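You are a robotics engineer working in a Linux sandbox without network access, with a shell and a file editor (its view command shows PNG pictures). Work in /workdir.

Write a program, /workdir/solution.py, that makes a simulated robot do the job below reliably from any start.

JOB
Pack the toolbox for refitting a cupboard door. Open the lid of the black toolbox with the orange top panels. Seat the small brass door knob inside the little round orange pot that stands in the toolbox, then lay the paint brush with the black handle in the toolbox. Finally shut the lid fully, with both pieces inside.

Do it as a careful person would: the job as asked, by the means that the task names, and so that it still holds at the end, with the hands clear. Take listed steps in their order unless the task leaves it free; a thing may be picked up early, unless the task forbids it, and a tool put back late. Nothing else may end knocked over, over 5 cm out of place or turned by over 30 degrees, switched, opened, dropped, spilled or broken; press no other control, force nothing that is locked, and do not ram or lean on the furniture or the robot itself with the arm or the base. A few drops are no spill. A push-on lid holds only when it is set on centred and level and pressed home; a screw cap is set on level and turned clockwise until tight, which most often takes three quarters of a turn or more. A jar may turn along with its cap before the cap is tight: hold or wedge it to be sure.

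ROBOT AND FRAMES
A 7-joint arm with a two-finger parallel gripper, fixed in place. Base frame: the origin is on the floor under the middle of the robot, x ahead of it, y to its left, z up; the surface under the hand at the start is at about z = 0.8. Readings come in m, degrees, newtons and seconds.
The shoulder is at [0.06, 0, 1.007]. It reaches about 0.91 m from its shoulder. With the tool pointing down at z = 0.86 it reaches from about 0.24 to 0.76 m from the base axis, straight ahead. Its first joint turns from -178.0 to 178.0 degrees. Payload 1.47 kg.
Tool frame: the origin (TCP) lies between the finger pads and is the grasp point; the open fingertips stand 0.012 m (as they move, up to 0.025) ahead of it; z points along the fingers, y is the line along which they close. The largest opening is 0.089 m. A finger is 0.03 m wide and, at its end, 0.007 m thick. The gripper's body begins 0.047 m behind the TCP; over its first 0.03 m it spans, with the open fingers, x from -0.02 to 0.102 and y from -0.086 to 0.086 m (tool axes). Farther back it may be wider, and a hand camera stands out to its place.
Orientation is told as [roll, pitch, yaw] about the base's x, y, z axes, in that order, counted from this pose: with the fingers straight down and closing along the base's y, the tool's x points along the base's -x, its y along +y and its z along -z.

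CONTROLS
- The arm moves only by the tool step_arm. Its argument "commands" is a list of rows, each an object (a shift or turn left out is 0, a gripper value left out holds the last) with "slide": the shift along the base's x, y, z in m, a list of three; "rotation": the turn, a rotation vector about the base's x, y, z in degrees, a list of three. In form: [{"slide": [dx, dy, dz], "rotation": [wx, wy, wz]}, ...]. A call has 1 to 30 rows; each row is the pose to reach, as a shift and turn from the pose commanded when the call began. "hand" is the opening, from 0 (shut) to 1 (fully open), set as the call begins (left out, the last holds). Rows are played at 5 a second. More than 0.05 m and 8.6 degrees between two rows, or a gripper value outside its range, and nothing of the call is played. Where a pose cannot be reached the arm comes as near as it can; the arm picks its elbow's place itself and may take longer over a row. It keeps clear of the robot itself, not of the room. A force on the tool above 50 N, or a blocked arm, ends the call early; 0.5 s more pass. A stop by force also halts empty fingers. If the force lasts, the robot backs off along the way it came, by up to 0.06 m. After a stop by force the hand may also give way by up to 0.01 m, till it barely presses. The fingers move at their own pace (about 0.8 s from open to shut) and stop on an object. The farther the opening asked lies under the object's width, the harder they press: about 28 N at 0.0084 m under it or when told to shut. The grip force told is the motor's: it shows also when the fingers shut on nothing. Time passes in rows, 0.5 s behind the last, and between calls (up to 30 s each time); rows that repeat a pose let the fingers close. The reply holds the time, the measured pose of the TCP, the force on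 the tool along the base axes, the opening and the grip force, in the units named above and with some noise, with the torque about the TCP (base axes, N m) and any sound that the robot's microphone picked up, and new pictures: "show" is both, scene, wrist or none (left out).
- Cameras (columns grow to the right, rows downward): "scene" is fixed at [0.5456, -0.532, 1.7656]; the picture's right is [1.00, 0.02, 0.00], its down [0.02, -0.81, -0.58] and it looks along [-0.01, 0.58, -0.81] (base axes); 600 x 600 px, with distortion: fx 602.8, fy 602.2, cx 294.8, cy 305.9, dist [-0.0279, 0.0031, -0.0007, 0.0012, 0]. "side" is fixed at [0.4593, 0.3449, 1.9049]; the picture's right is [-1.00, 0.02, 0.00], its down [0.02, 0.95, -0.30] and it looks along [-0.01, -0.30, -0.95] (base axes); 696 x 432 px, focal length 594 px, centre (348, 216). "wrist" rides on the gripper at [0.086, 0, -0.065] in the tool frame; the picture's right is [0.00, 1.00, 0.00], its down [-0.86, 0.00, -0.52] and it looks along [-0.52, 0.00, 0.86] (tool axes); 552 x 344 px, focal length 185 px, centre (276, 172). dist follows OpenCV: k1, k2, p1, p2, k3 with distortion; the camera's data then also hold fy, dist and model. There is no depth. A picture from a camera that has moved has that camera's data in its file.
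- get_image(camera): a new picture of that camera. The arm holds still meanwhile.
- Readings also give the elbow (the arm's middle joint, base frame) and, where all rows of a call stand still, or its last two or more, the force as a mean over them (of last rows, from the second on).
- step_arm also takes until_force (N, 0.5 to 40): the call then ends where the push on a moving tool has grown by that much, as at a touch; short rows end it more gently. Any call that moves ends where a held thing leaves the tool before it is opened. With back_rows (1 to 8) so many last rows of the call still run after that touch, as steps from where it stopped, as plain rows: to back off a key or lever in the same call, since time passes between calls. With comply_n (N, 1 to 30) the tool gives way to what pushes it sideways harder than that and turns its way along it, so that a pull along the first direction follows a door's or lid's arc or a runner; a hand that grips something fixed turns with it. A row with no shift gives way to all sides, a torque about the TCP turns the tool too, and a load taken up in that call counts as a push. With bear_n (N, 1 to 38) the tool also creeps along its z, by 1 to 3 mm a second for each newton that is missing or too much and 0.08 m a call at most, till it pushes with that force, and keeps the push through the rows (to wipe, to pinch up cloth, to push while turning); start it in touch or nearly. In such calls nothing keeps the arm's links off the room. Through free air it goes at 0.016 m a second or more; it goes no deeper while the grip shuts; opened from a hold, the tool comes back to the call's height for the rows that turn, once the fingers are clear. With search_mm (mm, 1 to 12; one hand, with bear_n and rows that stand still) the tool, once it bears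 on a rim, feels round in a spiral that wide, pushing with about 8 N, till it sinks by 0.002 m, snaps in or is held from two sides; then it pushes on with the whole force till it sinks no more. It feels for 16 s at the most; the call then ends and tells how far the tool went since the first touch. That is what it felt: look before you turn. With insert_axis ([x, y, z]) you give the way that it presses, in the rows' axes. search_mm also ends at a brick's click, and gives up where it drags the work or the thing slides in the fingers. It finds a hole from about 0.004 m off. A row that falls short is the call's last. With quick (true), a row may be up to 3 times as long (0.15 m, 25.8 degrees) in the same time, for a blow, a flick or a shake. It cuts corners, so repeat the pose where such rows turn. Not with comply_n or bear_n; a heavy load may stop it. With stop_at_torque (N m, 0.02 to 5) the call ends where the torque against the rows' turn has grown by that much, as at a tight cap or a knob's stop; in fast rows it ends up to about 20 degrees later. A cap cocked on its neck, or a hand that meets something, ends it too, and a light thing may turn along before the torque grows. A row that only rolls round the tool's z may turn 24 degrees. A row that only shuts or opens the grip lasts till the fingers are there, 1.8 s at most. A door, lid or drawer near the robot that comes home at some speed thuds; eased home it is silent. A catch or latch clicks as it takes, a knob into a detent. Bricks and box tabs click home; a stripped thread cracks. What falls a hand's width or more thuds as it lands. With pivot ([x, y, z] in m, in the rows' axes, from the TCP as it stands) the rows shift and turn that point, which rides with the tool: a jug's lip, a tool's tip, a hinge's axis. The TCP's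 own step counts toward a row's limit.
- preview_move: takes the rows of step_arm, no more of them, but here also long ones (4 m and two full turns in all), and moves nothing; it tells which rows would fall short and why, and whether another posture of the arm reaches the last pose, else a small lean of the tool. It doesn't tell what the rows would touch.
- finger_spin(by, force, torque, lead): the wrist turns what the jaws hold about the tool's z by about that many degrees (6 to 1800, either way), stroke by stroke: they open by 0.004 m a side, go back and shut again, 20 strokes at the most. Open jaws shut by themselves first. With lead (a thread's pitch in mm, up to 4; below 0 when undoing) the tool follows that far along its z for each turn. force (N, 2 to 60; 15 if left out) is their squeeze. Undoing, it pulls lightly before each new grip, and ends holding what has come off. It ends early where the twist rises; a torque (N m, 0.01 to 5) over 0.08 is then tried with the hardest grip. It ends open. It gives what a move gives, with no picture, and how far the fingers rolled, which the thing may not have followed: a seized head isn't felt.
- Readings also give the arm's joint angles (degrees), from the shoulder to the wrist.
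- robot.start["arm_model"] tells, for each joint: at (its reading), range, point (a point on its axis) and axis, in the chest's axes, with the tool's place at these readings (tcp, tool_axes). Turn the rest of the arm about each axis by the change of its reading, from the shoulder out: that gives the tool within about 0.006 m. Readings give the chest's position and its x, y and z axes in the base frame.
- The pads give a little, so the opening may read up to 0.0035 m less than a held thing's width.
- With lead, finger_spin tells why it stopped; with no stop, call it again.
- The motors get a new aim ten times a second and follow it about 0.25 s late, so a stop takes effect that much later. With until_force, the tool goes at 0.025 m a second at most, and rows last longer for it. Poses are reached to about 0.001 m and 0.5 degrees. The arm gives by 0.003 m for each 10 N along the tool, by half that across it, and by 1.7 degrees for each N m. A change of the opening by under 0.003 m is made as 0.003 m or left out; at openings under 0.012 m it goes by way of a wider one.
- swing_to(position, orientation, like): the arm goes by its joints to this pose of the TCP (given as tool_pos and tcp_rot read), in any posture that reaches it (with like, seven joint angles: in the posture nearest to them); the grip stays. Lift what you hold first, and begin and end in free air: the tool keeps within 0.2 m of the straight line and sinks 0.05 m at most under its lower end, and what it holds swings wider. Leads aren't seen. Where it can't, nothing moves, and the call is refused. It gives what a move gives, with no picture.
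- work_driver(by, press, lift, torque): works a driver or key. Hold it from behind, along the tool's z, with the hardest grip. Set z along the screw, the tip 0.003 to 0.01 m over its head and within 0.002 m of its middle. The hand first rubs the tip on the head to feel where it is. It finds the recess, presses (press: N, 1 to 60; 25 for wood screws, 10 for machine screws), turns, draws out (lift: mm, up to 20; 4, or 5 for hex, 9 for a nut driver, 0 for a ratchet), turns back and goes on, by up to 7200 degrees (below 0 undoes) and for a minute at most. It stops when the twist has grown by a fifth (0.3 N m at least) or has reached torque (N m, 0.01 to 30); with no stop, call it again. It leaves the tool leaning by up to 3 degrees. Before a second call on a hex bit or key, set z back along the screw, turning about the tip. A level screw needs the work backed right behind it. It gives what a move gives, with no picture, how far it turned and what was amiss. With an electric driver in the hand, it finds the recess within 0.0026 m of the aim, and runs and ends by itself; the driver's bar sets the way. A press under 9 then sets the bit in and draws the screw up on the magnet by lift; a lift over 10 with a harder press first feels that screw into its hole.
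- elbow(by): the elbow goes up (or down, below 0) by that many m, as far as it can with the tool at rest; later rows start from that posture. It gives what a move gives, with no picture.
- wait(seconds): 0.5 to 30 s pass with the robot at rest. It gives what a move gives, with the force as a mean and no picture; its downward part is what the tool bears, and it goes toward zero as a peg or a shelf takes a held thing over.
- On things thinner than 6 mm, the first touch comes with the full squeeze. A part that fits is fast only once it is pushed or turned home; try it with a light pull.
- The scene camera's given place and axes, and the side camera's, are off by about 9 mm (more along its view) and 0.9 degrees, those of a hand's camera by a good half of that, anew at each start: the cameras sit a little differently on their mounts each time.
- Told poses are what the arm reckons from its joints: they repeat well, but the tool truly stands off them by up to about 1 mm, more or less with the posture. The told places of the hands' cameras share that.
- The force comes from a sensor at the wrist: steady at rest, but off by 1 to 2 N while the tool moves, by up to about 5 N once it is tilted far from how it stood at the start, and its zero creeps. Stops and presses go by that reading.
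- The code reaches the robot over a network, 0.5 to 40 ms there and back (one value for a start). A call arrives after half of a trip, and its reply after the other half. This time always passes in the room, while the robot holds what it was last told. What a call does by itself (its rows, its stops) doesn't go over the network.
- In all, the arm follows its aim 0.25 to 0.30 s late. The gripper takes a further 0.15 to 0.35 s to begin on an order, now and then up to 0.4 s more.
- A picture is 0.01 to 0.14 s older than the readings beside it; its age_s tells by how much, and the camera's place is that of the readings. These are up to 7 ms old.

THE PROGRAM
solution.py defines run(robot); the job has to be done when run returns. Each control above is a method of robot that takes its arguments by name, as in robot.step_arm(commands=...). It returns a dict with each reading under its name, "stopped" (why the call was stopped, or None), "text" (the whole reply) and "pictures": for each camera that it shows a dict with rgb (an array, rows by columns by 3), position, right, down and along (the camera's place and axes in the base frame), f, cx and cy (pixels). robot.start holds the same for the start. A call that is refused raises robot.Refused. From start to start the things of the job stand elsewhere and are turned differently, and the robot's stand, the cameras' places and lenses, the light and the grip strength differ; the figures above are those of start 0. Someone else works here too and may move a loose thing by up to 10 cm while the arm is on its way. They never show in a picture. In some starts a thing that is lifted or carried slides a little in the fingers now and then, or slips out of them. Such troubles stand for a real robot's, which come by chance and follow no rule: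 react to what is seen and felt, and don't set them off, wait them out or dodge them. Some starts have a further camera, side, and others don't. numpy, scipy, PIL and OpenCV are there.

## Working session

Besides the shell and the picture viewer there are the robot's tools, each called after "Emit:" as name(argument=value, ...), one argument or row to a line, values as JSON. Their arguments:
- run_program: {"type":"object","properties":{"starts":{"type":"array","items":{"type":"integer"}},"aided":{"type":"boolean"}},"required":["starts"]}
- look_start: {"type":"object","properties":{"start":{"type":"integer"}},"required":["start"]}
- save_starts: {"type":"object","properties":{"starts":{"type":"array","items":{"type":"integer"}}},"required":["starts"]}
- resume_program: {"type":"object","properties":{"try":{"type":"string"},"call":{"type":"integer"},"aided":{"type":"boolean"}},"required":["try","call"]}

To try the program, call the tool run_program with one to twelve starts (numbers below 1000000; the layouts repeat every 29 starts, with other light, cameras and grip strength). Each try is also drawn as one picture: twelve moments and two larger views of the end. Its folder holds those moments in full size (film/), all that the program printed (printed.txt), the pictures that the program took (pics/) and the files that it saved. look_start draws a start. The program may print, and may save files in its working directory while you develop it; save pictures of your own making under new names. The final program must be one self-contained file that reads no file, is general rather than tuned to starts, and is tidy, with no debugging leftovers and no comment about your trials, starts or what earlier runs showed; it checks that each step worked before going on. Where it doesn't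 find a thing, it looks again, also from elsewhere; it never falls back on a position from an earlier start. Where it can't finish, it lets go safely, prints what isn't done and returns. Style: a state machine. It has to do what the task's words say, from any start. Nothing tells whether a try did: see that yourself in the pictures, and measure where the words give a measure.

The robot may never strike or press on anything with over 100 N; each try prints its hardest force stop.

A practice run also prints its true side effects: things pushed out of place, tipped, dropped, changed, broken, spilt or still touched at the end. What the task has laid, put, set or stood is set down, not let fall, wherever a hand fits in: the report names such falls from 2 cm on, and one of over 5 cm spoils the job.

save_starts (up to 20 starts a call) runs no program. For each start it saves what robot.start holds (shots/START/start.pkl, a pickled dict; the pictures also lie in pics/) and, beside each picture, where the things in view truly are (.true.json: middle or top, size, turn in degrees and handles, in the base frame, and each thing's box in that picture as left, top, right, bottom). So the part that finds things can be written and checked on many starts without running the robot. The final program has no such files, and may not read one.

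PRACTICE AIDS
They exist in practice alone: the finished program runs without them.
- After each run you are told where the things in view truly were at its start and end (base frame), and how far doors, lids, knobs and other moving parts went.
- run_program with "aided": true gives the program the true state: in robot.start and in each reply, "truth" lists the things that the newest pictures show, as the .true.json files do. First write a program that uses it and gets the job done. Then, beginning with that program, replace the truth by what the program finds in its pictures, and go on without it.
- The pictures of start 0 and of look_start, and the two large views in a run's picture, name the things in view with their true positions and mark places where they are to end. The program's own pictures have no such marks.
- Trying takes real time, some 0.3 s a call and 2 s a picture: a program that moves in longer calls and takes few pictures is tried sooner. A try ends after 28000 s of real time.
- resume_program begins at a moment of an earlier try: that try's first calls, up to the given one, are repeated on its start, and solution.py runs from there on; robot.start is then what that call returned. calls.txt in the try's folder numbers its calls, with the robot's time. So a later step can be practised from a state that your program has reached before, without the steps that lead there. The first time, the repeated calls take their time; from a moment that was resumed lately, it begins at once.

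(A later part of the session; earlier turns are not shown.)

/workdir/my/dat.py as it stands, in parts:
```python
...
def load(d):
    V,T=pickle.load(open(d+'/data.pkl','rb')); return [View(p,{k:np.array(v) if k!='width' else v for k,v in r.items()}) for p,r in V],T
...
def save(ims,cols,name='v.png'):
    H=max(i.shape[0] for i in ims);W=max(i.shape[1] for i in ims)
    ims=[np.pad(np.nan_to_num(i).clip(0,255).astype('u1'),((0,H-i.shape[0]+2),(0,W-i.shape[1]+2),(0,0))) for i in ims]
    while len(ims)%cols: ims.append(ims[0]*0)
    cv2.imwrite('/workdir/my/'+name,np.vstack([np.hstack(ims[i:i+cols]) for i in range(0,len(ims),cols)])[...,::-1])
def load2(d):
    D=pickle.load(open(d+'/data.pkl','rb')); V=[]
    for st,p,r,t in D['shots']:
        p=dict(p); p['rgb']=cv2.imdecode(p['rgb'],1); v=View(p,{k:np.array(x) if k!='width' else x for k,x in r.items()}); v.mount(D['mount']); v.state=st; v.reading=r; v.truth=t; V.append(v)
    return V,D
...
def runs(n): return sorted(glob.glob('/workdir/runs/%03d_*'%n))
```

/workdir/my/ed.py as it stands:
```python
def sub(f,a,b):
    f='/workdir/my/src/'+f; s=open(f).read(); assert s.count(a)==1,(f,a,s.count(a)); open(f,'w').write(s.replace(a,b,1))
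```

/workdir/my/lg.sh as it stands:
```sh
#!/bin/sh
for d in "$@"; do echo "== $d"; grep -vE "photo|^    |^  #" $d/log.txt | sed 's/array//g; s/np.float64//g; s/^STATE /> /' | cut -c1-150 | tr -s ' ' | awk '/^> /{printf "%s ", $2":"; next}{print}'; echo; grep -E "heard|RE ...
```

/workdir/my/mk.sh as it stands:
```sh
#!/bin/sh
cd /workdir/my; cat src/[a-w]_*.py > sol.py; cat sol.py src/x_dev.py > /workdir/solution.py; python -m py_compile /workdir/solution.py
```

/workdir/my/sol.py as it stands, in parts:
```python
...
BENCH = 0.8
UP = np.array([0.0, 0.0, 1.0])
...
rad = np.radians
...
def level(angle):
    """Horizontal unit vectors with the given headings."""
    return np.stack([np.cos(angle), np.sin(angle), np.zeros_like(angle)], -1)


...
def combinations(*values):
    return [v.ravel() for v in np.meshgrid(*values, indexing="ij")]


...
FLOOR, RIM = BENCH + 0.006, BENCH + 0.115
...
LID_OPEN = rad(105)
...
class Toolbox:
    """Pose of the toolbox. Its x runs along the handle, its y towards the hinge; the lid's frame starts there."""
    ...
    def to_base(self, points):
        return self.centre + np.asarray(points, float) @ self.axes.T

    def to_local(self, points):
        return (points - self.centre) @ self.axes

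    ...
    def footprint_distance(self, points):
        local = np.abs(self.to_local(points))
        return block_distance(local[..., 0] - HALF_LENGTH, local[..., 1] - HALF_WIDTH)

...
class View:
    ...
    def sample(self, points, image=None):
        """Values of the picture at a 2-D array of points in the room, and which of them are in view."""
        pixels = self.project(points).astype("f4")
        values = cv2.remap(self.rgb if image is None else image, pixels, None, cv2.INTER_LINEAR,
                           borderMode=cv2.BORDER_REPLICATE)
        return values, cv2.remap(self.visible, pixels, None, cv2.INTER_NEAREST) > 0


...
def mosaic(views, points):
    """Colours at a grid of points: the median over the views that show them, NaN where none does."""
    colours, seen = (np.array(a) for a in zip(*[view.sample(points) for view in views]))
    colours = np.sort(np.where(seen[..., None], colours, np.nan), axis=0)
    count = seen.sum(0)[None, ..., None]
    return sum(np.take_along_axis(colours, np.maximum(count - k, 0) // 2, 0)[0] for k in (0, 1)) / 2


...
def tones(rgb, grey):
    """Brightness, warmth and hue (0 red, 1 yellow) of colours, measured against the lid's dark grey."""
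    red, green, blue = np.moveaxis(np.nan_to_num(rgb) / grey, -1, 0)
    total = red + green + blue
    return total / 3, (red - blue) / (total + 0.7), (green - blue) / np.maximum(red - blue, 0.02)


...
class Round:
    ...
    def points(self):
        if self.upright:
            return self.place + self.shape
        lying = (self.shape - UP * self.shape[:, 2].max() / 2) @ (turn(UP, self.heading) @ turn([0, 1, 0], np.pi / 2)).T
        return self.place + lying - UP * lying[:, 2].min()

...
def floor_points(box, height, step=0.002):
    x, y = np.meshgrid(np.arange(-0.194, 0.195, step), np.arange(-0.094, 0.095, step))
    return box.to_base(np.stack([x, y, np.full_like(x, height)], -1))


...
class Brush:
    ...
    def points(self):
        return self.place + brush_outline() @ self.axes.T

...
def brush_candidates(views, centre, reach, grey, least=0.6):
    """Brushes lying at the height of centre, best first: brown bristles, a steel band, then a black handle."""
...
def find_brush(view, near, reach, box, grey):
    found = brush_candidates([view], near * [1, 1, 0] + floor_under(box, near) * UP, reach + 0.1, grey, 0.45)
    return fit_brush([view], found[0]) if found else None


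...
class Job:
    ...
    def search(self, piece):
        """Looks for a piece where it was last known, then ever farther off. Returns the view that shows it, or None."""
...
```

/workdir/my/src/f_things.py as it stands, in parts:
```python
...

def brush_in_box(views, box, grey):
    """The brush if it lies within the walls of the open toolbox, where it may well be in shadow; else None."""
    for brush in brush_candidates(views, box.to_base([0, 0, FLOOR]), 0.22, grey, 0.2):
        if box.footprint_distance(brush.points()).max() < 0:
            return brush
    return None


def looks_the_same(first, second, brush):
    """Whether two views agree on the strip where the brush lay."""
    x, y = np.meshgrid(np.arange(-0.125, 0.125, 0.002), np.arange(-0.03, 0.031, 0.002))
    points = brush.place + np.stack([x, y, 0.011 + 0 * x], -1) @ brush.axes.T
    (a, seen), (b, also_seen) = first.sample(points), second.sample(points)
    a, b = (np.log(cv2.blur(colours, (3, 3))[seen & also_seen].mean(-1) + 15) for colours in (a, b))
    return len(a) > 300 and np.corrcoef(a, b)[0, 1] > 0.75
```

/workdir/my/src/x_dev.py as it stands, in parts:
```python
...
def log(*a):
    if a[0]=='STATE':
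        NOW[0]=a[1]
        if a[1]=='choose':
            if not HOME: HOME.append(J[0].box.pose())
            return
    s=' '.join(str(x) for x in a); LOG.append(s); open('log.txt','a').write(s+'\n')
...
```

```bash
cd /workdir/my; cat src/j_job.py
```

```text
# ---------------------------------------------------------------- the job

SURVEY_ARCS = ((0.33, 1.25, 20, (-90, 66), 7), (0.62, 1.2, 28, (79, -77), 7), (0.42, 1.17, -2, (-70, 70), 5))
MOST_VISITS = {"survey": 3, "shut_lid": 8, "return_box": 7, "stow": 12, "park": 8, "recover": 24}


class Job:
    """State machine for the job: each state is a method that returns the next one, and a setback leads to recover."""

    def __init__(self, robot):
        self.room = Room()
        self.arm = Arm(robot, self.room)
        self.knob, self.brush = KnobPiece(), BrushPiece()
        self.grey = self.bench = self.piece = self.grasp = self.way_out = self.slide = None
        self.inspected, self.trails, self.visits = False, [], Counter()

    @property
    def box(self):
        return self.room.box

    def pending(self):
        return [piece for piece in (self.knob, self.brush) if not piece.stowed and not piece.abandoned]

    def loose(self):
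        """The pieces that are known to lie about on the bench."""
        return [piece.thing for piece in (self.knob, self.brush) if piece.thing and not piece.stowed]

    def run(self):
        state = self.survey
        while state is not None:
            name = state.__name__
            self.visits[name] += 1
            if self.visits[name] > MOST_VISITS.get(name, 60):
                state = self.finish
            log('STATE', state.__name__)
            try:
                state = state()
            except (Setback, self.arm.robot.Refused) as setback:
                print("%s: %s" % (name, setback))
                log('SETBACK', name, setback)
                state = self.recover

    def choose(self):
        """Picks the next state from how things stand."""
        self.piece = self.piece if self.grasp else next(iter(self.pending()), None)
        if self.grasp:
            return self.stow if self.box.lid else self.park
        if self.box.lid:
            return self.inspect if not self.inspected else self.fetch if self.piece else self.shut_lid
        return self.prepare if self.piece else self.return_box if self.trails else self.finish

    def recover(self):
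        """Gets the hand clear after a setback, feels what it still holds, and has the toolbox looked at again."""
        arm = self.arm
        if self.grasp and arm.opening < self.piece.widths[0] / 2:
            self.piece.near, self.piece.thing = arm.tcp * [1, 1, 0] + BENCH * UP, None
            self.grasp = arm.load = None
        self.back_out()
        self.inspected = False
        if self.bench is None:
            return self.survey
        return self.choose if self.grasp or self.box.lid else self.locate_box

    def finish(self):
        """Lets go of whatever is still held, and tells what is not done."""
        arm = self.arm
        if self.grasp:
            arm.move(arm.place * [1, 1, 0] + (BENCH + 0.03) * UP, until_force=4)
            arm.set_opening(self.grasp.opening)
            arm.move(arm.place + 0.13 * UP, until_force=10)
        undone = ["%s is not packed" % piece.name for piece in (self.knob, self.brush) if not piece.stowed]
        undone += ["the lid is not shut"] * bool(self.box and self.box.lid)
        undone += ["the toolbox is not back in its place"] * bool(self.trails)
        print("Not done: %s." % ", ".join(undone) if undone else "The toolbox is packed and shut.")

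    # ------------------------------------------------------------ looking

    def survey(self):
        """Photographs the bench from three arcs above it, finds the toolbox and maps the other things."""
        arm, views = self.arm, []
        side, shift = (1 if arm.tcp[1] < 0 else -1), (0, 14, -14)[self.visits["survey"] - 1]
        for radius, height, pitch, span, count in SURVEY_ARCS:
            for azimuth in rad(np.linspace(*span, count) + shift)[::side]:
                place = SHOULDER * [1, 1, 0] + radius * level(azimuth) + height * UP
                _, q = postures(place[None], hand_frame(azimuth, rad(pitch))[None], (0,))
                if len(q):
                    arm.travel(q[np.abs(q[:, 6]).argmin()])
                    views.append(arm.photo())
        box = find_shut_box(views)
        if box is not None:
            box, arm.mount_error = fit_box(views, box, arm.mount_error)
        if box is None:
            raise Setback("the toolbox was not found")
        self.room.box = box
        close = self.look_at_lid(box)
        fitted, arm.mount_error = fit_box(views + close, box, arm.mount_error)
        box = self.room.box = facing_right_way(views + close, fitted or box)
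        self.grey = np.nanmedian(mosaic(views, box.on_lid(lid_samples()[1])[None])[0], 0)
        around, middle = past_the_box(views, box), np.array([0.3, 0, BENCH])
        for seed in knob_candidates(around, middle + 0.026 * UP, 0.9, self.grey)[:1]:
            self.knob.thing = Round(KNOB, seed - 0.026 * UP)
        self.brush.thing = next(iter(brush_candidates(around, middle, 0.9, self.grey)), None)
        self.room.set_heights(map_heights(views, box, self.knob.thing, self.grey))
        self.bench = Bench(views, box, self.loose(), self.room.heights, self.grey)
        return self.choose

    def look_at_lid(self, box):
        return [self.arm.look(box.on_lid(HANDLE * [0, 0.8, 0.7]), 0.27, headings, box.lid_axes())
                for headings in ([90, -90, 60, -60, 120, -120], [35, -35, 145, -145, 0, 180])]

    def locate_box(self):
        """Measures where the toolbox stands and whether its lid is open or shut."""
        for lid in (self.box.lid, LID_OPEN - self.box.lid):
            views = self.look_at_lid(self.box.with_lid(lid))
            box = search_panels(views, self.box.with_lid(lid))
            box = box and fit_box(views, box, free_lid=True)[0]
            log('located', box and (box.pose() - self.box.pose(), np.degrees(box.lid)))
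            if box is not None:
                ajar, self.room.box = not lid and box.lid > rad(2), box.with_lid(lid)
                if not lid:
                    self.room.box = facing_right_way(views, self.box, 2.0)
                return self.open_lid if ajar else self.choose
        raise Setback("the toolbox does not show where it was")

    def inspect(self):
        """Looks into the open toolbox: where the pot and the other things lie, and which pieces are in."""
        box, room = self.box, self.room
        views = [self.arm.look(box.to_base([x, -0.01, FLOOR]), 0.3) for x in (-0.09, 0.09)]
        pot = find_pot(views, box, self.grey)
        if pot is None:
            views += [self.arm.look(box.to_base([x, -0.01, FLOOR]), 0.26, [90, -90], box.axes) for x in (0.14, -0.14)]
            pot = find_pot(views, box, self.grey)
        if pot is None:
            return self.locate_box
        room.pot = pot.moved(box.to_local(pot.place), -box.yaw)
        self.knob.stowed = knob_share(views, pot, self.grey) > 0.15
        self.brush.stowed = brush_in_box(views, box, self.grey) is not None
        room.contents = find_contents(views, box, pot, self.grey)
        log('pot', room.pot.place, pot.upright, 'share', knob_share(views, pot, self.grey), 'brush', self.brush.stowed)
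        self.inspected = True
        return self.choose

    def search(self, piece):
        """Looks for a piece where it was last known, then ever farther off. Returns the view that shows it, or None."""
        near = piece.near if piece.thing is None else piece.thing.place
        spots = GRID[::24, ::24][((distance_map(near, self.bench.depth > 0) < 0.3) & (np.abs(GRID_RADIUS - 0.6) < 0.35))[::24, ::24]]
        spots = spots[np.argsort(np.linalg.norm(spots - near, axis=1))]
        for spot in [near, *spots[:24]]:
            for _ in range(2):
                try:
                    view = self.arm.look(spot + 0.02 * UP, 0.28)
                except Setback:
                    break
                piece.thing = piece.find(view, spot, 0.2, self.box, self.grey)
                log('search', piece.name, spot, piece.thing and (piece.thing.place, getattr(piece.thing, 'heading', None)))
                if piece.thing is None:
                    break
                if np.linalg.norm(piece.thing.place - spot) < 0.07:
                    return view
                spot = piece.thing.place
        piece.thing, piece.abandoned = None, True
        print("%s was not found" % piece.name)
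        return None

    # ------------------------------------------------------------ making room to work

    def difficulty(self, box):
        """Cost of putting the harder piece in with the box standing so; infinite if any step is out of reach."""
        shut, opened = (self.room.with_box(box.with_lid(lid)) for lid in (0.0, LID_OPEN))
        if not plan_swing(shut) or not all(piece.plan_pick(shut if piece.parkings_left else opened) for piece in self.pending()):
            return np.inf
        return max(min([move.cost for move in piece.places(opened)] + [np.inf]) for piece in self.pending())

    def better_place(self):
        """A course that slides the box to where the work is easier, if it needs that and there is one."""
        best, least = None, self.difficulty(self.box)
        if least > 2.2:
            for course in slide_courses(self.box, self.bench.clearance(self.loose()), self.bench.depth):
                cost = self.difficulty(Toolbox(*course[-1]))
                if cost < least - 0.3 and plan_drag(self.room, course, self.arm.q):
                    best, least = course, cost
                if least < 1.3:
                    break
        return best

    def prepare(self):
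        """With the lid shut: decides whether the box or a piece has to be shifted before the lid is opened."""
        for piece in self.pending():
            if piece.thing is None:
                self.search(piece)
            elif self.visits["prepare"] > 9 or not piece.plan_pick(self.room.with_box(Toolbox(9.0, 9.0, 0.0))):
                piece.abandoned = True
                print("%s is out of reach" % piece.name)
        if not self.pending():
            return self.choose
        self.slide = self.better_place()
        if self.slide is not None:
            return self.slide_box
        opened = self.room.with_box(self.box.with_lid(LID_OPEN))
        for self.piece in self.pending():
            direct = self.piece.plan_pick(opened, self.piece.places(opened))
            log('direct', self.piece.name, direct and direct.cost)
            if self.piece.parkings_left and (direct is None or direct.cost > 4):
                grasp = self.piece.plan_pick(self.room)
                if grasp and self.parking(grasp):
                    return self.fetch
                self.piece.parkings_left = 0
                return self.prepare
        return self.open_lid

    def parking(self, grasp):
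        others = [thing for thing in self.loose() if thing is not self.piece.thing]
        return self.piece.plan_parking(self.room, self.bench, self.bench.clearance(others), grasp, self.arm.q)

    def slide_box(self):
        self.trails.append([self.box.pose()])
        self.drag(self.slide, self.trails[-1])
        return self.locate_box

    def return_box(self):
        """Slides the box back the way it came."""
        trail = np.array(self.trails[-1])
        trail[:, 2] += self.box.yaw + wrap(trail[-1, 2] - self.box.yaw) - trail[-1, 2]
        distances = np.linalg.norm((trail - self.box.pose()) * SLIDE_SCALE, axis=1)
        if distances[0] < 0.02:
            self.trails.pop()
            return self.choose
        self.drag(np.vstack([self.box.pose(), trail[:max(distances.argmin(), 1)][::-1]]), [])
        return self.locate_box

    def drag(self, course, trail):
        """Leads the shut box along a course by its handle, and notes the poses reached in the trail.

        The box lags behind a turning hand; the handle then pries the fingers apart, which tells by how much.
        """
        arm, plan = self.arm, plan_drag(self.room, course, self.arm.q)
        if plan is None:
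            raise Setback("the arm cannot lead the toolbox there")
        grip, posture = plan
        log('drag', len(course), course[0], course[-1], np.degrees(grip))
        self.take_handle(grip, posture)
        snug, lead, start_axes = arm.set_opening(0), 0.0, tool_axes(arm.reading)
        yaw = course[0, 2]
        try:
            for pose in course[1:]:
                for _ in range(4):
                    lead = lead if (pose[2] - yaw) * lead > 0 and abs(pose[2] - yaw) > rad(1) else 0.0
                    self.room.box = Toolbox(*pose)
                    place, axes = handle_pose(self.box, grip)
                    if not arm.move(place, turn(UP, lead) @ axes, until_force=18):
                        raise Setback("the toolbox does not slide freely")
                    lag = np.arcsin(np.clip((arm.opening - snug) / 0.03, 0, 0.6)) * np.sign(-arm.reading["ft_torque"][2])
                    yaw = pose[2] + wrap(course[0, 2] + turn_about_up(tool_axes(arm.reading), start_axes) - lag - pose[2])
                    log('   ', np.degrees([pose[2], yaw, lead, lag]), arm.reading["ft_torque"])
                    lead += pose[2] - yaw
                    if abs(lead) > 2 * TWIST:
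                        raise Setback("the toolbox does not turn")
                    if abs(pose[2] - yaw) < rad(3):
                        break
                trail.append(pose)
        finally:
            self.room.box = Toolbox(*self.box.pose()[:2], yaw)
            arm.move(arm.place, handle_pose(self.box, grip)[1])
            self.release_handle()

    # ------------------------------------------------------------ the lid

    def back_out(self):
        """Withdraws the hand from close work."""
        way_out, self.way_out = self.way_out, None
        if way_out is not None:
            self.arm.move(way_out, step=0.015 if self.grasp else 0.03)

    def take_handle(self, grip, posture):
        arm = self.arm
        arm.set_opening(HANDLE_OPENING)
        arm.travel(posture)
        self.way_out = arm.place
        if not lid_in_place(arm.photo(), self.box):
            raise Setback("the handle is not where it was")
        if not arm.move(*handle_pose(self.box, grip), until_force=10):
            raise Setback("the fingers met something short of the handle")
        if abs(arm.set_opening(0.011) - HANDLE_THICKNESS) > 0.004:
            arm.set_opening(HANDLE_OPENING)
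            raise Setback("the fingers missed the handle")

    def release_handle(self):
        self.arm.set_opening(HANDLE_OPENING)
        self.way_out = self.arm.place - STAND_OFF * self.arm.axes[:, 2]
        self.back_out()

    def swing_lid(self, goal):
        """Swings the lid by its handle, easing it home; if it is held up on the way, it is taken back."""
        arm, box, plan = self.arm, self.box, plan_swing(self.room, self.arm.q)
        if plan is None:
            raise Setback("the arm cannot swing the lid")
        grip, when_open, when_shut = plan
        log('grip', np.round(grip * [1000, 57.3, 57.3, 57.3, 57.3]))
        self.take_handle(grip, when_shut if goal else when_open)
        angles = np.linspace(box.lid, goal, 21)
        if not goal:
            angles = np.r_[angles[:-1], rad(np.linspace(4.5, -0.5, 11))]
        poses = [handle_pose(box.with_lid(lid), grip) for lid in angles]
        arrived = arm.follow(poses[1:], until_force=22)
        reached = np.argmin([np.linalg.norm(place - arm.tcp) for place, _ in poses])
        arrived = arrived or abs(angles[reached] - goal) < rad(4)
        if not arrived and arm.opening > HANDLE_THICKNESS - 0.004:
            arm.follow(poses[reached::-1], until_force=22)
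        else:
            self.room.box = box.with_lid(LID_OPEN * (angles[reached] > rad(80)))
        self.release_handle()
        self.inspected = False
        if not arrived:
            raise Setback("the lid did not swing freely")

    def open_lid(self):
        self.swing_lid(LID_OPEN)
        return self.choose if lid_in_place(self.arm.photo(), self.box) else self.locate_box

    def shut_lid(self):
        try:
            self.swing_lid(0.0)
        except Setback as setback:
            print("shut_lid: %s" % setback)
            self.back_out()
        return self.locate_box

    # ------------------------------------------------------------ the pieces

    def fetch(self):
        """Takes the next piece. If the open lid is in the way of that, it is shut again to make room."""
        arm, piece = self.arm, self.piece
        places = piece.places(self.room) if self.box.lid else None
        if self.box.lid and not places:
            return self.shut_lid
        piece.fetches += 1
        piece.abandoned = piece.fetches > 9
        view = None if piece.abandoned else self.search(piece)
        if view is None:
            return self.choose
        move = piece.plan_pick(self.room, places, arm.q)
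        if move is None:
            piece.abandoned = piece.thing.place[2] > BENCH
            return self.shut_lid if self.box.lid and not piece.abandoned else self.choose
        arm.travel(move.posture)
        arm.set_opening(move.opening)
        shift = piece.recheck(view, arm.photo(), self.box, self.grey)
        log('pick', piece.name, move.place, 'pitch/roll', np.degrees([move.pitch, np.arcsin(move.axes[2, 1])]), 'cost %.1f' % move.cost, getattr(move, 'grip', ''), shift)
        if shift is None:
            piece.failed.append(move)
            raise Setback("%s is not where it was" % piece.name)
        balls, move.thing, self.way_out = piece.thing.balls(), piece.thing, move.above
        move.load = np.column_stack([(balls[:, :3] - move.place) @ move.axes, balls[:, 3]])
        down = arm.move(move.place + shift, move.axes, until_force=6) or arm.tcp[2] < move.place[2] + 0.004
        if not down or not piece.widths[0] < arm.set_opening(0) < piece.widths[1]:
            arm.set_opening(move.opening)
            piece.failed.append(move)
            raise Setback("the fingers did not get hold of %s" % piece.name)
        self.grasp, arm.load = move, move.load
        self.back_out()
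        self.check_hold()
        return self.choose

    def check_hold(self):
        if self.arm.opening < self.piece.widths[0] / 2:
            raise Setback("%s slipped out of the fingers" % self.piece.name)

    def set_down(self, move, must_touch=False):
        """Lowers the held piece, feeling for a touch, and lets go if it has got as low as it should."""
        arm, piece = self.arm, self.piece
        self.way_out = move.above
        if arm.move(move.place + 0.035 * UP, move.axes, until_force=8):
            arm.move(move.place - (0.009 if must_touch else 0.003) * UP, step=0.003, until_force=4)
        self.check_hold()
        log('short of place', arm.tcp - move.place)
        if arm.tcp[2] > move.place[2] + piece.slack or must_touch and not arm.stopped:
            piece.failed.append(move)
            raise Setback("%s did not come down where it should" % piece.name)
        arm.set_opening(arm.opening + 0.006)
        self.grasp = arm.load = None
        self.back_out()

    def stow(self):
        """Seats the knob in the pot, or lays the brush on the floor of the box."""
        arm, piece, box = self.arm, self.piece, self.box
        moves = piece.untried(piece.places(self.room, self.grasp, arm.q))
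        if not moves:
            return self.park
        arm.travel(moves[0].posture)
        self.check_hold()
        pot = find_pot([arm.photo()], box, self.grey)
        shift = np.zeros(3) if pot is None else pot.place - box.to_base(self.room.pot.place)
        log('stow', piece.name, getattr(moves[0], 'bed', ''), np.degrees([moves[0].pitch, np.arcsin(moves[0].axes[2, 1])]), 'pot shift', pot and shift)
        if piece is self.knob and np.linalg.norm(shift) > 0.008 and pot.upright:
            self.room.pot.place = self.room.pot.place + 0.7 * shift @ box.axes
            return self.stow
        self.set_down(moves[0])
        piece.near, piece.thing, self.inspected = moves[0].place * [1, 1, 0] + FLOOR * UP, None, False
        return self.choose

    def park(self):
        """Puts the held piece down where it will be easier to take."""
        piece = self.piece
        move = self.parking(self.grasp) or self.grasp
        log('park', piece.name, move.place, move.cost)
        self.arm.travel(move.posture)
        self.check_hold()
        self.set_down(move, must_touch=True)
        piece.thing, piece.parkings_left = move.thing, max(piece.parkings_left - 1, 0)
        return self.choose


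def run(robot):
    Job(robot).run()
```

```bash
cd /workdir/my; cat dat.py lay.py t26.py; ./lg.sh /workdir/runs/019_start145; grep -E "photo|STATE" /workdir/runs/019_start145/log.txt | tr '\n' ' ' | tr -s ' ' | cut -c1-1500
```

```text
import pickle,glob,time,sys
from sol import *
np.set_printoptions(precision=4,suppress=True,linewidth=170)
def load(d):
    V,T=pickle.load(open(d+'/data.pkl','rb')); return [View(p,{k:np.array(v) if k!='width' else v for k,v in r.items()}) for p,r in V],T
DIRS=sorted(glob.glob('/workdir/runs/015_*'))
def save(ims,cols,name='v.png'):
    H=max(i.shape[0] for i in ims);W=max(i.shape[1] for i in ims)
    ims=[np.pad(np.nan_to_num(i).clip(0,255).astype('u1'),((0,H-i.shape[0]+2),(0,W-i.shape[1]+2),(0,0))) for i in ims]
    while len(ims)%cols: ims.append(ims[0]*0)
    cv2.imwrite('/workdir/my/'+name,np.vstack([np.hstack(ims[i:i+cols]) for i in range(0,len(ims),cols)])[...,::-1])
def load2(d):
    D=pickle.load(open(d+'/data.pkl','rb')); V=[]
    for st,p,r,t in D['shots']:
        p=dict(p); p['rgb']=cv2.imdecode(p['rgb'],1); v=View(p,{k:np.array(x) if k!='width' else x for k,x in r.items()}); v.mount(D['mount']); v.state=st; v.reading=r; v.truth=t; V.append(v)
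    return V,D
def truths(V):
    T={}
    for v in V:
        for t in v.truth or []:
            T.setdefault(t['name'],[])
            if not any(np.linalg.norm(np.subtract(u['centre'],t['centre']))<.02 for u in T[t['name']]): T[t['name']].append(t)
    return T
def runs(n): return sorted(glob.glob('/workdir/runs/%03d_*'%n))
from dat import *
import os,sol
sol.log=lambda *a:None
def contents(box):
    A=np.array
    return Round(POT,[.125,-.004,FLOOR]),[(A([.125,-.004,.806]),A([.125,-.004,.9]),.034,.85),(A([-.166,0,.822]),A([-.078,0,.822]),.0165,RIM),(A([-.12,0,.822]),A([.028,0,.822]),.004,RIM)]
DATA={}
for d in sorted(glob.glob('/workdir/runs/01[6-9]_*')): DATA.setdefault(int(d.split('start')[1])%29,d)
def survey(s,d=None):
    f='/tmp/bench%s.pkl'%(s if d is None else d.split('/')[-1])
    if not os.path.exists(f):
        V,D=load2(d or DATA[s]); T=truths(V); views=[v for v in V if v.state=='survey'][:19]; grey=D['grey']
        box=Toolbox(*(D['box'] if D.get('home') is None else D['home']))
        around,middle=past_the_box(views,box),np.array([.3,0,BENCH]); K=knob_candidates(around,middle+.026*UP,.9,grey)
        knob=Round(KNOB,K[0]-.026*UP); B=brush_candidates(around,middle,.9,grey); brush=B[0]
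        if 0: print(s,'knobs',len(K),(knob.place-T['cupboard knob'][0]['centre'])[:2],'brushes',len(B),min(np.linalg.norm((brush.place-t['centre'])[:2]) for t in T['paint brush']).round(4),flush=True)
        h=map_heights(views,box,knob,grey); pickle.dump((box,knob,brush,h,Bench(views,box,[knob,brush],h,grey)),open(f,'wb'))
    return pickle.load(open(f,'rb'))
def job(s,d=None):
    class R: start={'joint angles':[-20,10,0,70,0,60,0],'width':.089,'tool_pos':[.4,0,1.2],'tcp_rot':[0,0,0]}
    J=Job(R); J.room.box,J.knob.thing,J.brush.thing,h,J.bench=survey(s,d); J.room.set_heights(h); return J
from dat import *
ims=[]
for d in runs(17):
    V,D=load2(d); box=Toolbox(*D['box']); I=[v for v in V if v.state=='inspect']
    if len(I)<6: continue
    for v in I[-2:]:
        im=mosaic([v],floor_points(box,FLOOR+.012,.001)); ims.append(255*(np.nan_to_num(im)/255)**.6)
        f=[len(brush_candidates([v],box.to_base([0,0,FLOOR]),.22,D['grey'],l)) for l in (.6,.4,.2,.1,.05)]
        print(d[-3:],f,box.to_local(v.place))
save(ims,4)
== /workdir/runs/019_start145
survey: prepare: slide_box: drag 20 [ 0.685 -0.025 4.713] [ 0.797 -0.025 6.284] [ 0. 0. 30. 0. 0.]
locate_box: located (([ 0.001, 0. , -0. ]), (-0.25657549943760427))
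prepare: direct the knob 0.0
direct the brush 0.0
open_lid: grip [ 0. 0. 42. 0. 0.]
inspect: pot [ 0.125 -0.007 0.806] True share 0.0 brush False
fetch: search the knob [0.333 0.273 0.8 ] (([0.335, 0.273, 0.8 ]), None)
pick the knob [0.343 0.269 0.844] pitch/roll [30. 0.] cost 1.1 [-0. -0. 0.]
stow: stow the knob [42. 0.] pot shift None
short of place [-0. 0. -0.003]
inspect: pot [ 0.123 -0.008 0.806] True share 0.6028168 brush False
fetch: search the brush [ 0.453 -0.042 0.8 ] (([ 0.454, -0.04 , 0.8 ]), None)
pick the brush [ 0.453 -0.008 0.828] pitch/roll [10. 0.] cost 0.6 1 [0. 0. 0.]
stow: stow the brush [-0.05 0.048 3.019] [ 10. -14.] pot shift [-0.003 0.001 -0. ]
short of place [0. 0. 0.]
inspect: pot [ 0.123 -0.008 0.806] True share 0.6225865 brush False
fetch: search the brush [0.777 0.014 0.806] (([0.746, 0.024, 0.806]), None)
pick the brush [0.776 0.013 0.839] pitch/roll [ 10. -16.] cost 1.3 1 [0. 0. 0.]
stow: stow the brush [-0.05 0.048 3.019] [ 10. -14.] pot shift [-0.002 0.001 -0. ]
short of place [ 0. 0. -0.003]
inspect: pot [ 0.123 -0.008 0.806] True share 0.58967376 brush True
shut_lid: grip [ 0. 0. 42. 0. 0.]
locate_box: located (([0., 0., 0.]), (-0.04982426608434218))
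return_box: drag 20 [ 0.797 -0.025 6.295] [ 0.685 -0.025 4.713] [ 0. 0. 30. 15. 0.]
locate_box: located (([ 0.002, 0.001, -0.006]), (-0.21581729857503187))
return_box: finish: 
STATE survey #3 photo 0 #5 photo 1 #7 photo 2 #9 photo 3 #11 photo 4 #14 photo 5 #17 photo 6 #20 photo 7 #22 photo 8 #24 photo 9 #26 photo 10 #28 photo 11 #30 photo 12 #32 photo 13 #34 photo 14 #36 photo 15 #38 photo 16 #40 photo 17 #42 photo 18 #45 photo 19 #47 photo 20 STATE prepare STATE slide_box #52 photo 21 STATE locate_box #80 photo 22 #82 photo 23 STATE prepare STATE open_lid #86 photo 24 #92 photo 25 STATE inspect #98 photo 26 #100 photo 27 STATE fetch #103 photo 28 #106 photo 29 STATE stow #114 photo 30 STATE inspect #121 photo 31 #123 photo 32 STATE fetch #125 photo 33 #128 photo 34 STATE stow #135 photo 35 STATE inspect #142 photo 36 #144 photo 37 STATE fetch #146 photo 38 #149 photo 39 STATE stow #154 photo 40 STATE inspect #161 photo 41 #163 photo 42 STATE shut_lid #169 photo 43 STATE locate_box #178 photo 44 #180 photo 45 STATE return_box #183 photo 46 STATE locate_box #214 photo 47 #216 photo 48 STATE return_box STATE finish 
```

```bash
cd /workdir/my; cat > t30.py <<'E'
from dat import *
V,D=load2('/workdir/runs/019_start145'); grey=D['grey']
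box=Toolbox(0.798,-0.025,0.0,LID_OPEN)
ims=[V[i].rgb for i in (36,37,38,41,42)]
save(ims,2,'v1.png')
ims=[]
for idx in ([36],[37],[36,37],[41],[42],[41,42]):
    vs=[V[i] for i in idx]
    im=mosaic(vs,floor_points(box,FLOOR+.012,.001)); ims.append(255*(np.nan_to_num(im)/255)**.6)
    print(idx,[[ (box.to_local(b.place).round(3),round(box.footprint_distance(b.points()).max(),3)) for b in brush_candidates(vs,box.to_base([0,0,FLOOR]),.22,grey,l)] for l in (.4,.2,.05)])
save(ims,3)
E
python t30.py
```

```text
[36] [[], [(array([-0.056,  0.043,  0.806]), np.float64(-0.027))], [(array([-0.056,  0.043,  0.806]), np.float64(-0.027))]]
[37] [[], [], []]
[36, 37] [[], [], [(array([-0.056,  0.043,  0.806]), np.float64(-0.027))]]
[41] [[(array([-0.047,  0.04 ,  0.806]), np.float64(-0.03))], [(array([-0.047,  0.04 ,  0.806]), np.float64(-0.03))], [(array([-0.047,  0.04 ,  0.806]), np.float64(-0.03)), (array([-0.054,  0.082,  0.806]), np.float64(0.013)), (array([-0.065,  0.018,  0.806]), np.float64(0.0))]]
[42] [[], [], []]
[41, 42] [[(array([-0.056,  0.043,  0.806]), np.float64(-0.027))], [(array([-0.056,  0.043,  0.806]), np.float64(-0.027))], [(array([-0.056,  0.043,  0.806]), np.float64(-0.027)), (array([-0.056,  0.091,  0.806]), np.float64(0.031)), (array([-0.071,  0.009,  0.806]), np.float64(-0.009))]]
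```

View /workdir/my/v1.png

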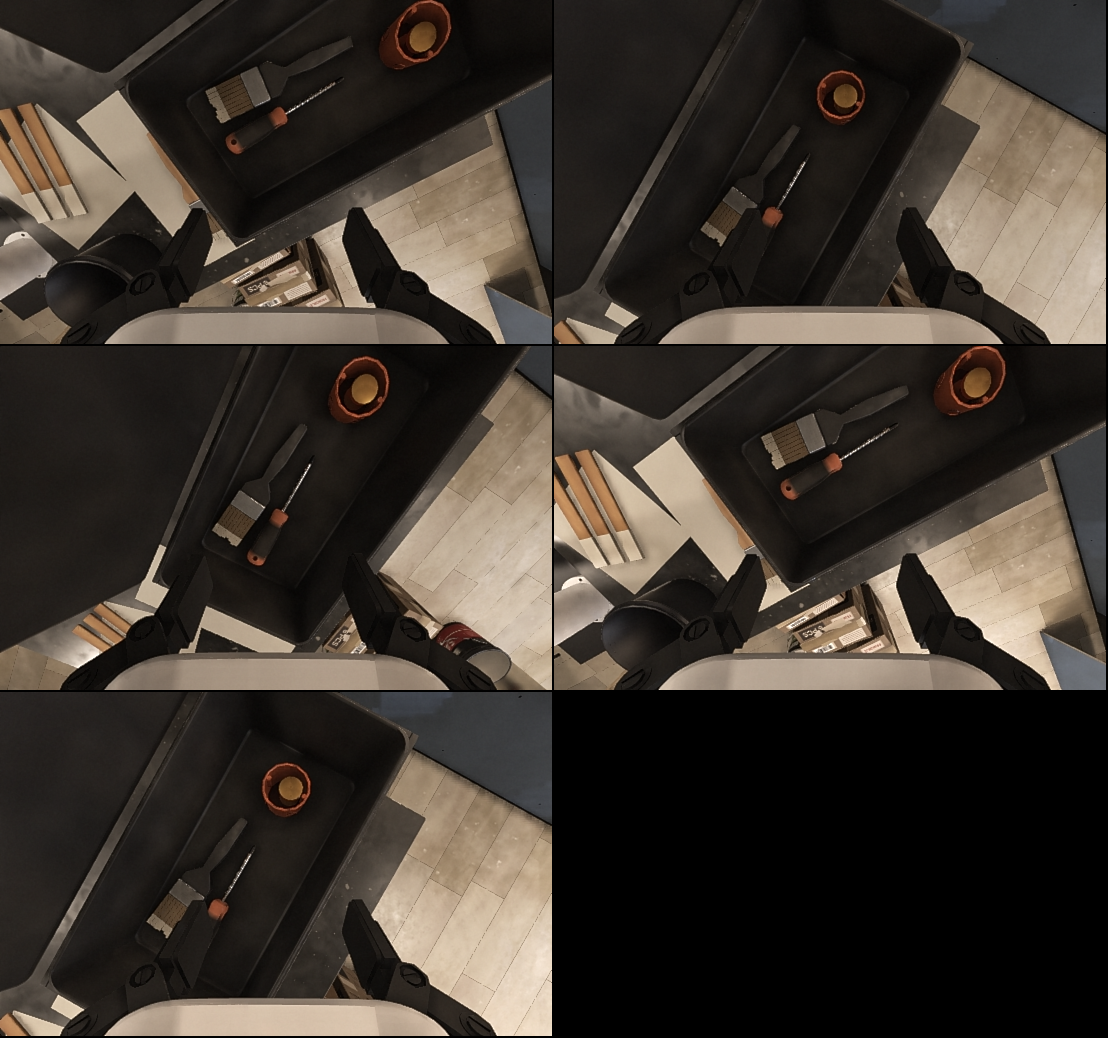

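View /workdir/my/v.png

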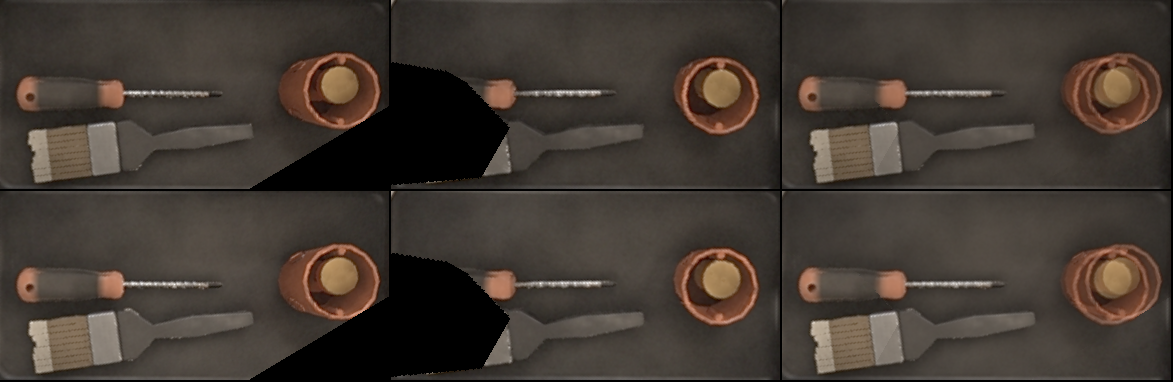

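```bash
cd /workdir/my; cat > t31.py <<'E'
from dat import *
import re
out=[]
for d in runs(17)+runs(18)+runs(19):
    V,D=load2(d); grey=D['grey']
    I=[i for i,v in enumerate(V) if v.state=='inspect']
    if len(I)<6: continue
    for grp in (I[-2:],I[-4:-2],I[:2]):
        vs=[V[i] for i in grp]
        tb=[t for v in vs for t in v.truth or [] if 'toolbox' in t['name']]
        box=Toolbox(*D['box'],LID_OPEN)
        s=open(d+'/log.txt').read(); m=re.search(r'drag \d+ \[.*?\] \[(.*?)\]',s)
        if m: box=Toolbox(*map(float,m.group(1).split()),LID_OPEN)
        P=floor_points(box,FLOOR+.012); col=mosaic(vs,P); b,w,h=tones(col,grey); fl=np.median(b[b>0])
        out.append((d[-12:],vs,box,grey,grp is I[-2:]))
        B=brush_candidates(vs,box.to_base([0,0,FLOOR]),.22,grey,0.01); B=[x for x in B if box.footprint_distance(x.points()).max()<0]
        line='%s floor %.2f'%(d[-12:],fl)
        if B:
            x=B[0]
            for nm,xs,ys in (('brown',[.062,.075,.088],[-.012,0,.012]),('steel',[.032,.04,.047],[-.015,0,.015]),('black',[-.08,-.04,.012],[0]),('tip',[.1],[-.01,0,.01])):
                p=x.place+np.column_stack(combinations(xs,ys,[.012]))@x.axes.T; bb,ww,_=tones(mosaic(vs,p[None]),grey); line+=' %s %.2f %.3f'%(nm,np.median(bb),np.median(ww))
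            print(line)
pickle.dump(out,open('/tmp/insp.pkl','wb'))
E
python t31.py
```

```text
017_start102 floor 0.68 brown 1.26 0.088 steel 2.95 -0.040 black 0.80 -0.014 tip 2.42 0.007
017_start103 floor 0.47 brown 0.80 0.100 steel 1.90 -0.015 black 0.39 -0.012 tip 1.49 0.035
017_start107 floor 0.51 brown 1.22 0.100 steel 2.67 -0.029 black 0.73 -0.005 tip 2.42 0.024
017_start109 floor 0.61 brown 1.17 0.100 steel 2.74 -0.028 black 1.00 -0.012 tip 2.24 0.021
017_start112 floor 0.55 brown 1.11 0.107 steel 2.61 -0.026 black 0.86 -0.005 tip 2.39 0.020
017_start113 floor 0.45 brown 0.87 0.100 steel 1.97 -0.012 black 0.69 0.001 tip 1.77 0.025
017_start115 floor 0.41 brown 0.85 0.094 steel 1.57 -0.009 black 0.55 0.001 tip 1.43 0.032
019_start145 floor 0.51 brown 1.03 0.120 steel 1.64 -0.005 black 0.86 0.002 tip 2.21 0.028
019_start145 floor 0.42 brown 0.83 0.130 steel 1.54 -0.005 black 0.72 0.009 tip 1.88 0.029
019_start146 floor 0.52 brown 1.11 0.110 steel 2.19 -0.031 black 0.77 0.005 tip 2.07 0.033
019_start158 floor 0.51 brown 0.83 0.099 steel 1.77 -0.025 black 0.63 -0.014 tip 1.48 0.026
019_start162 floor 0.46 brown 0.92 0.108 steel 1.66 -0.009 black 0.44 0.004 tip 1.64 0.041
```

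```bash
cd /workdir/my; cat > t32.py <<'E'
from dat import *
import sol
out=pickle.load(open('/tmp/insp.pkl','rb'))
for k in (1,.8,.65):
  r=[]
  for name,vs,box,grey,_ in out:
    best=0
    for l in (.8,.6,.4,.2,.1,.05,.02,.01,.003,.001):
        if any(box.footprint_distance(x.points()).max()<0 for x in brush_candidates(vs,box.to_base([0,0,FLOOR]),.22,grey*k,l)): best=l;break
    r.append(best)
  print(k,r)
E
python t32.py; grep -E "photo|STATE|pick|SETB" /workdir/runs/019_start158/log.txt | tr '\n' ' ' | tr -s ' ' | cut -c400-1800
```

```text
1 [0.8, 0, 0, 0.8, 0, 0, 0.8, 0, 0, 0.8, 0, 0, 0.8, 0, 0, 0.8, 0, 0, 0.2, 0, 0, 0.4, 0.1, 0, 0.8, 0, 0, 0.8, 0, 0, 0.6, 0, 0]
0.8 [0.8, 0, 0, 0.8, 0, 0, 0.8, 0, 0, 0.8, 0, 0, 0.8, 0, 0, 0.8, 0, 0, 0.8, 0, 0, 0.6, 0.4, 0, 0.8, 0, 0, 0.8, 0, 0, 0.6, 0, 0]
0.65 [0.6, 0, 0, 0.8, 0, 0, 0.8, 0, 0, 0.8, 0, 0, 0.8, 0, 0, 0.8, 0, 0, 0.8, 0, 0, 0.6, 0.4, 0, 0.8, 0, 0, 0.8, 0, 0, 0.6, 0, 0]
. 0. ] STATE park STATE prepare STATE open_lid #66 photo 23 #72 photo 24 STATE inspect #79 photo 25 #81 photo 26 STATE fetch #83 photo 27 #89 photo 28 pick the knob [ 0.294 -0.309 0.847] pitch/roll [0. 0.] cost 0.2 [-0.001 0.004 0. ] STATE stow #95 photo 29 STATE inspect #104 photo 30 #106 photo 31 STATE fetch #110 photo 32 #115 photo 33 pick the brush [0.621 0.092 0.828] pitch/roll [-10. 0.] cost 1.1 5 None SETBACK fetch the brush is not where it was STATE recover STATE inspect #120 photo 34 #122 photo 35 STATE fetch #126 photo 36 #129 photo 37 pick the brush [0.619 0.097 0.832] pitch/roll [20. 8.] cost 1.1 4 [0. 0. 0.] STATE stow #137 photo 38 STATE inspect #144 photo 39 #146 photo 40 STATE shut_lid #151 photo 41 STATE locate_box #161 photo 42 #163 photo 43 STATE finish 
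```

```bash
cd /workdir/my; cat > t33.py <<'E'
from dat import *
import re
ims=[]
for d in runs(17)+runs(18)+runs(19):
    V,D=load2(d); grey=D['grey']; box=Toolbox(*D['box'])
    L=open(d+'/log.txt').read().split('\n')
    for n,l in enumerate(L):
        if l.startswith('pick the brush'):
            ph=[int(x.split()[-1]) for x in L[:n] if 'photo' in x][-2:]
            a,b=V[ph[0]],V[ph[1]]
            p=np.array(list(map(float,re.search(r'\[(.*?)\]',l).group(1).split())))
            br=find_brush(a,p*[1,1,0]+BENCH*UP,.2,box,grey)
            if br is None: print(d[-12:],'none'); continue
            x, y = np.meshgrid(np.arange(-0.125, 0.125, 0.002), np.arange(-0.03, 0.031, 0.002))
            points = br.place + np.stack([x, y, 0.011 + 0 * x], -1) @ br.axes.T
            (A, s1), (B, s2) = a.sample(points), b.sample(points)
            aa, bb = (np.log(cv2.blur(c, (3, 3))[s1 & s2].mean(-1) + 15) for c in (A, B))
            print(d[-12:],ph,len(aa),np.corrcoef(aa,bb)[0,1].round(2) if len(aa)>2 else None,l[-38:])
            ims.append(cv2.resize(np.vstack([A*s1[...,None],B*s2[...,None]]),None,fx=2,fy=2))
            if '158' in d and len(ims) and not 'k' in globals(): k=1; save([a.rgb,b.rgb],2,'v1.png')
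save([255*(i/255)**.6 for i in ims],5)
E
python t33.py
```

```text
019_start145 [33, 34] 3443 0.91 h/roll [10.  0.] cost 0.6 1 [0. 0. 0.]
019_start145 [38, 39] 2614 0.97 roll [ 10. -16.] cost 1.3 1 [0. 0. 0.]
019_start146 [33, 34] 3501 0.96 h/roll [20.  0.] cost 0.9 0 [0. 0. 0.]
019_start158 [32, 33] 3458 0.74 pitch/roll [-10.   0.] cost 1.1 5 None
019_start158 [36, 37] 3022 0.95 h/roll [20.  8.] cost 1.1 4 [0. 0. 0.]
019_start162 [33, 34] 3075 0.94 tch/roll [0. 0.] cost 0.5 0 [0. 0. 0.]
```

View /workdir/my/v.png

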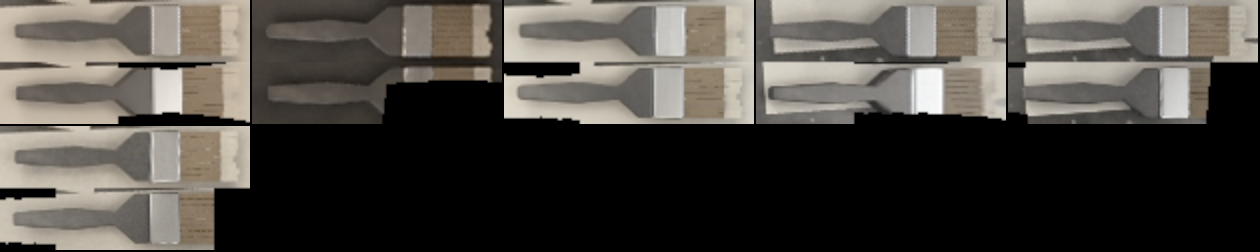

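```bash
cd /workdir/my; cat > /tmp/e1.py <<'E'
from ed import sub
s=open('src/f_things.py').read()
i=s.index('def brush_in_box')
s=s[:i]+'''def brush_in_box(views, box, grey):
    """Whether the brush lies within the walls of the open toolbox, where it is in shadow."""
    found = brush_candidates(views, box.to_base([0, 0, FLOOR]), 0.22, 0.75 * grey, 0.03)
    return any(box.footprint_distance(brush.points()).max() < 0 for brush in found)


def looks_the_same(first, second, brush):
    """Whether a second view shows the strip where the brush lay as the first one did, and not shifted."""
    x, y = np.meshgrid(np.arange(-0.125, 0.125, 0.002), np.arange(-0.03, 0.031, 0.002))
    points = brush.place + np.stack([x, y, 0.011 + 0 * x], -1) @ brush.axes.T
    before, seen = first.sample(points)
    likeness = []
    for shift in [0, *(0.018 * level(brush.yaw + rad([0, 90, 180, 270])))]:
        after, also_seen = second.sample(points + shift)
        a, b = (np.log(cv2.blur(colours, (3, 3))[seen & also_seen].mean(-1) + 15) for colours in (before, after))
        likeness.append(np.corrcoef(a, b)[0, 1] if len(a) > 300 else 0)
    return likeness[0] > max(0.5, *likeness[1:])
'''
open('src/f_things.py','w').write(s)
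sub('j_job.py','brush_in_box(views, box, self.grey) is not None','brush_in_box(views, box, self.grey)')
E
PYTHONPATH=. python /tmp/e1.py; ./mk.sh; sed -i 's/print(d\[-12:\],ph,len(aa)/print(d[-12:],looks_the_same(a,b,br),ph,len(aa)/' t33.py; python t33.py; python -c "
for L in (5,8,9,11,12,18,19,21,23,24,27,2): print(L,174+L)"
```

```text
019_start145 True [33, 34] 3443 0.91 h/roll [10.  0.] cost 0.6 1 [0. 0. 0.]
019_start145 True [38, 39] 2614 0.97 roll [ 10. -16.] cost 1.3 1 [0. 0. 0.]
019_start146 True [33, 34] 3501 0.96 h/roll [20.  0.] cost 0.9 0 [0. 0. 0.]
019_start158 True [32, 33] 3458 0.74 pitch/roll [-10.   0.] cost 1.1 5 None
019_start158 True [36, 37] 3022 0.95 h/roll [20.  8.] cost 1.1 4 [0. 0. 0.]
019_start162 True [33, 34] 3075 0.94 tch/roll [0. 0.] cost 0.5 0 [0. 0. 0.]
5 179
8 182
9 183
11 185
12 186
18 192
19 193
21 195
23 197
24 198
27 201
2 176
```

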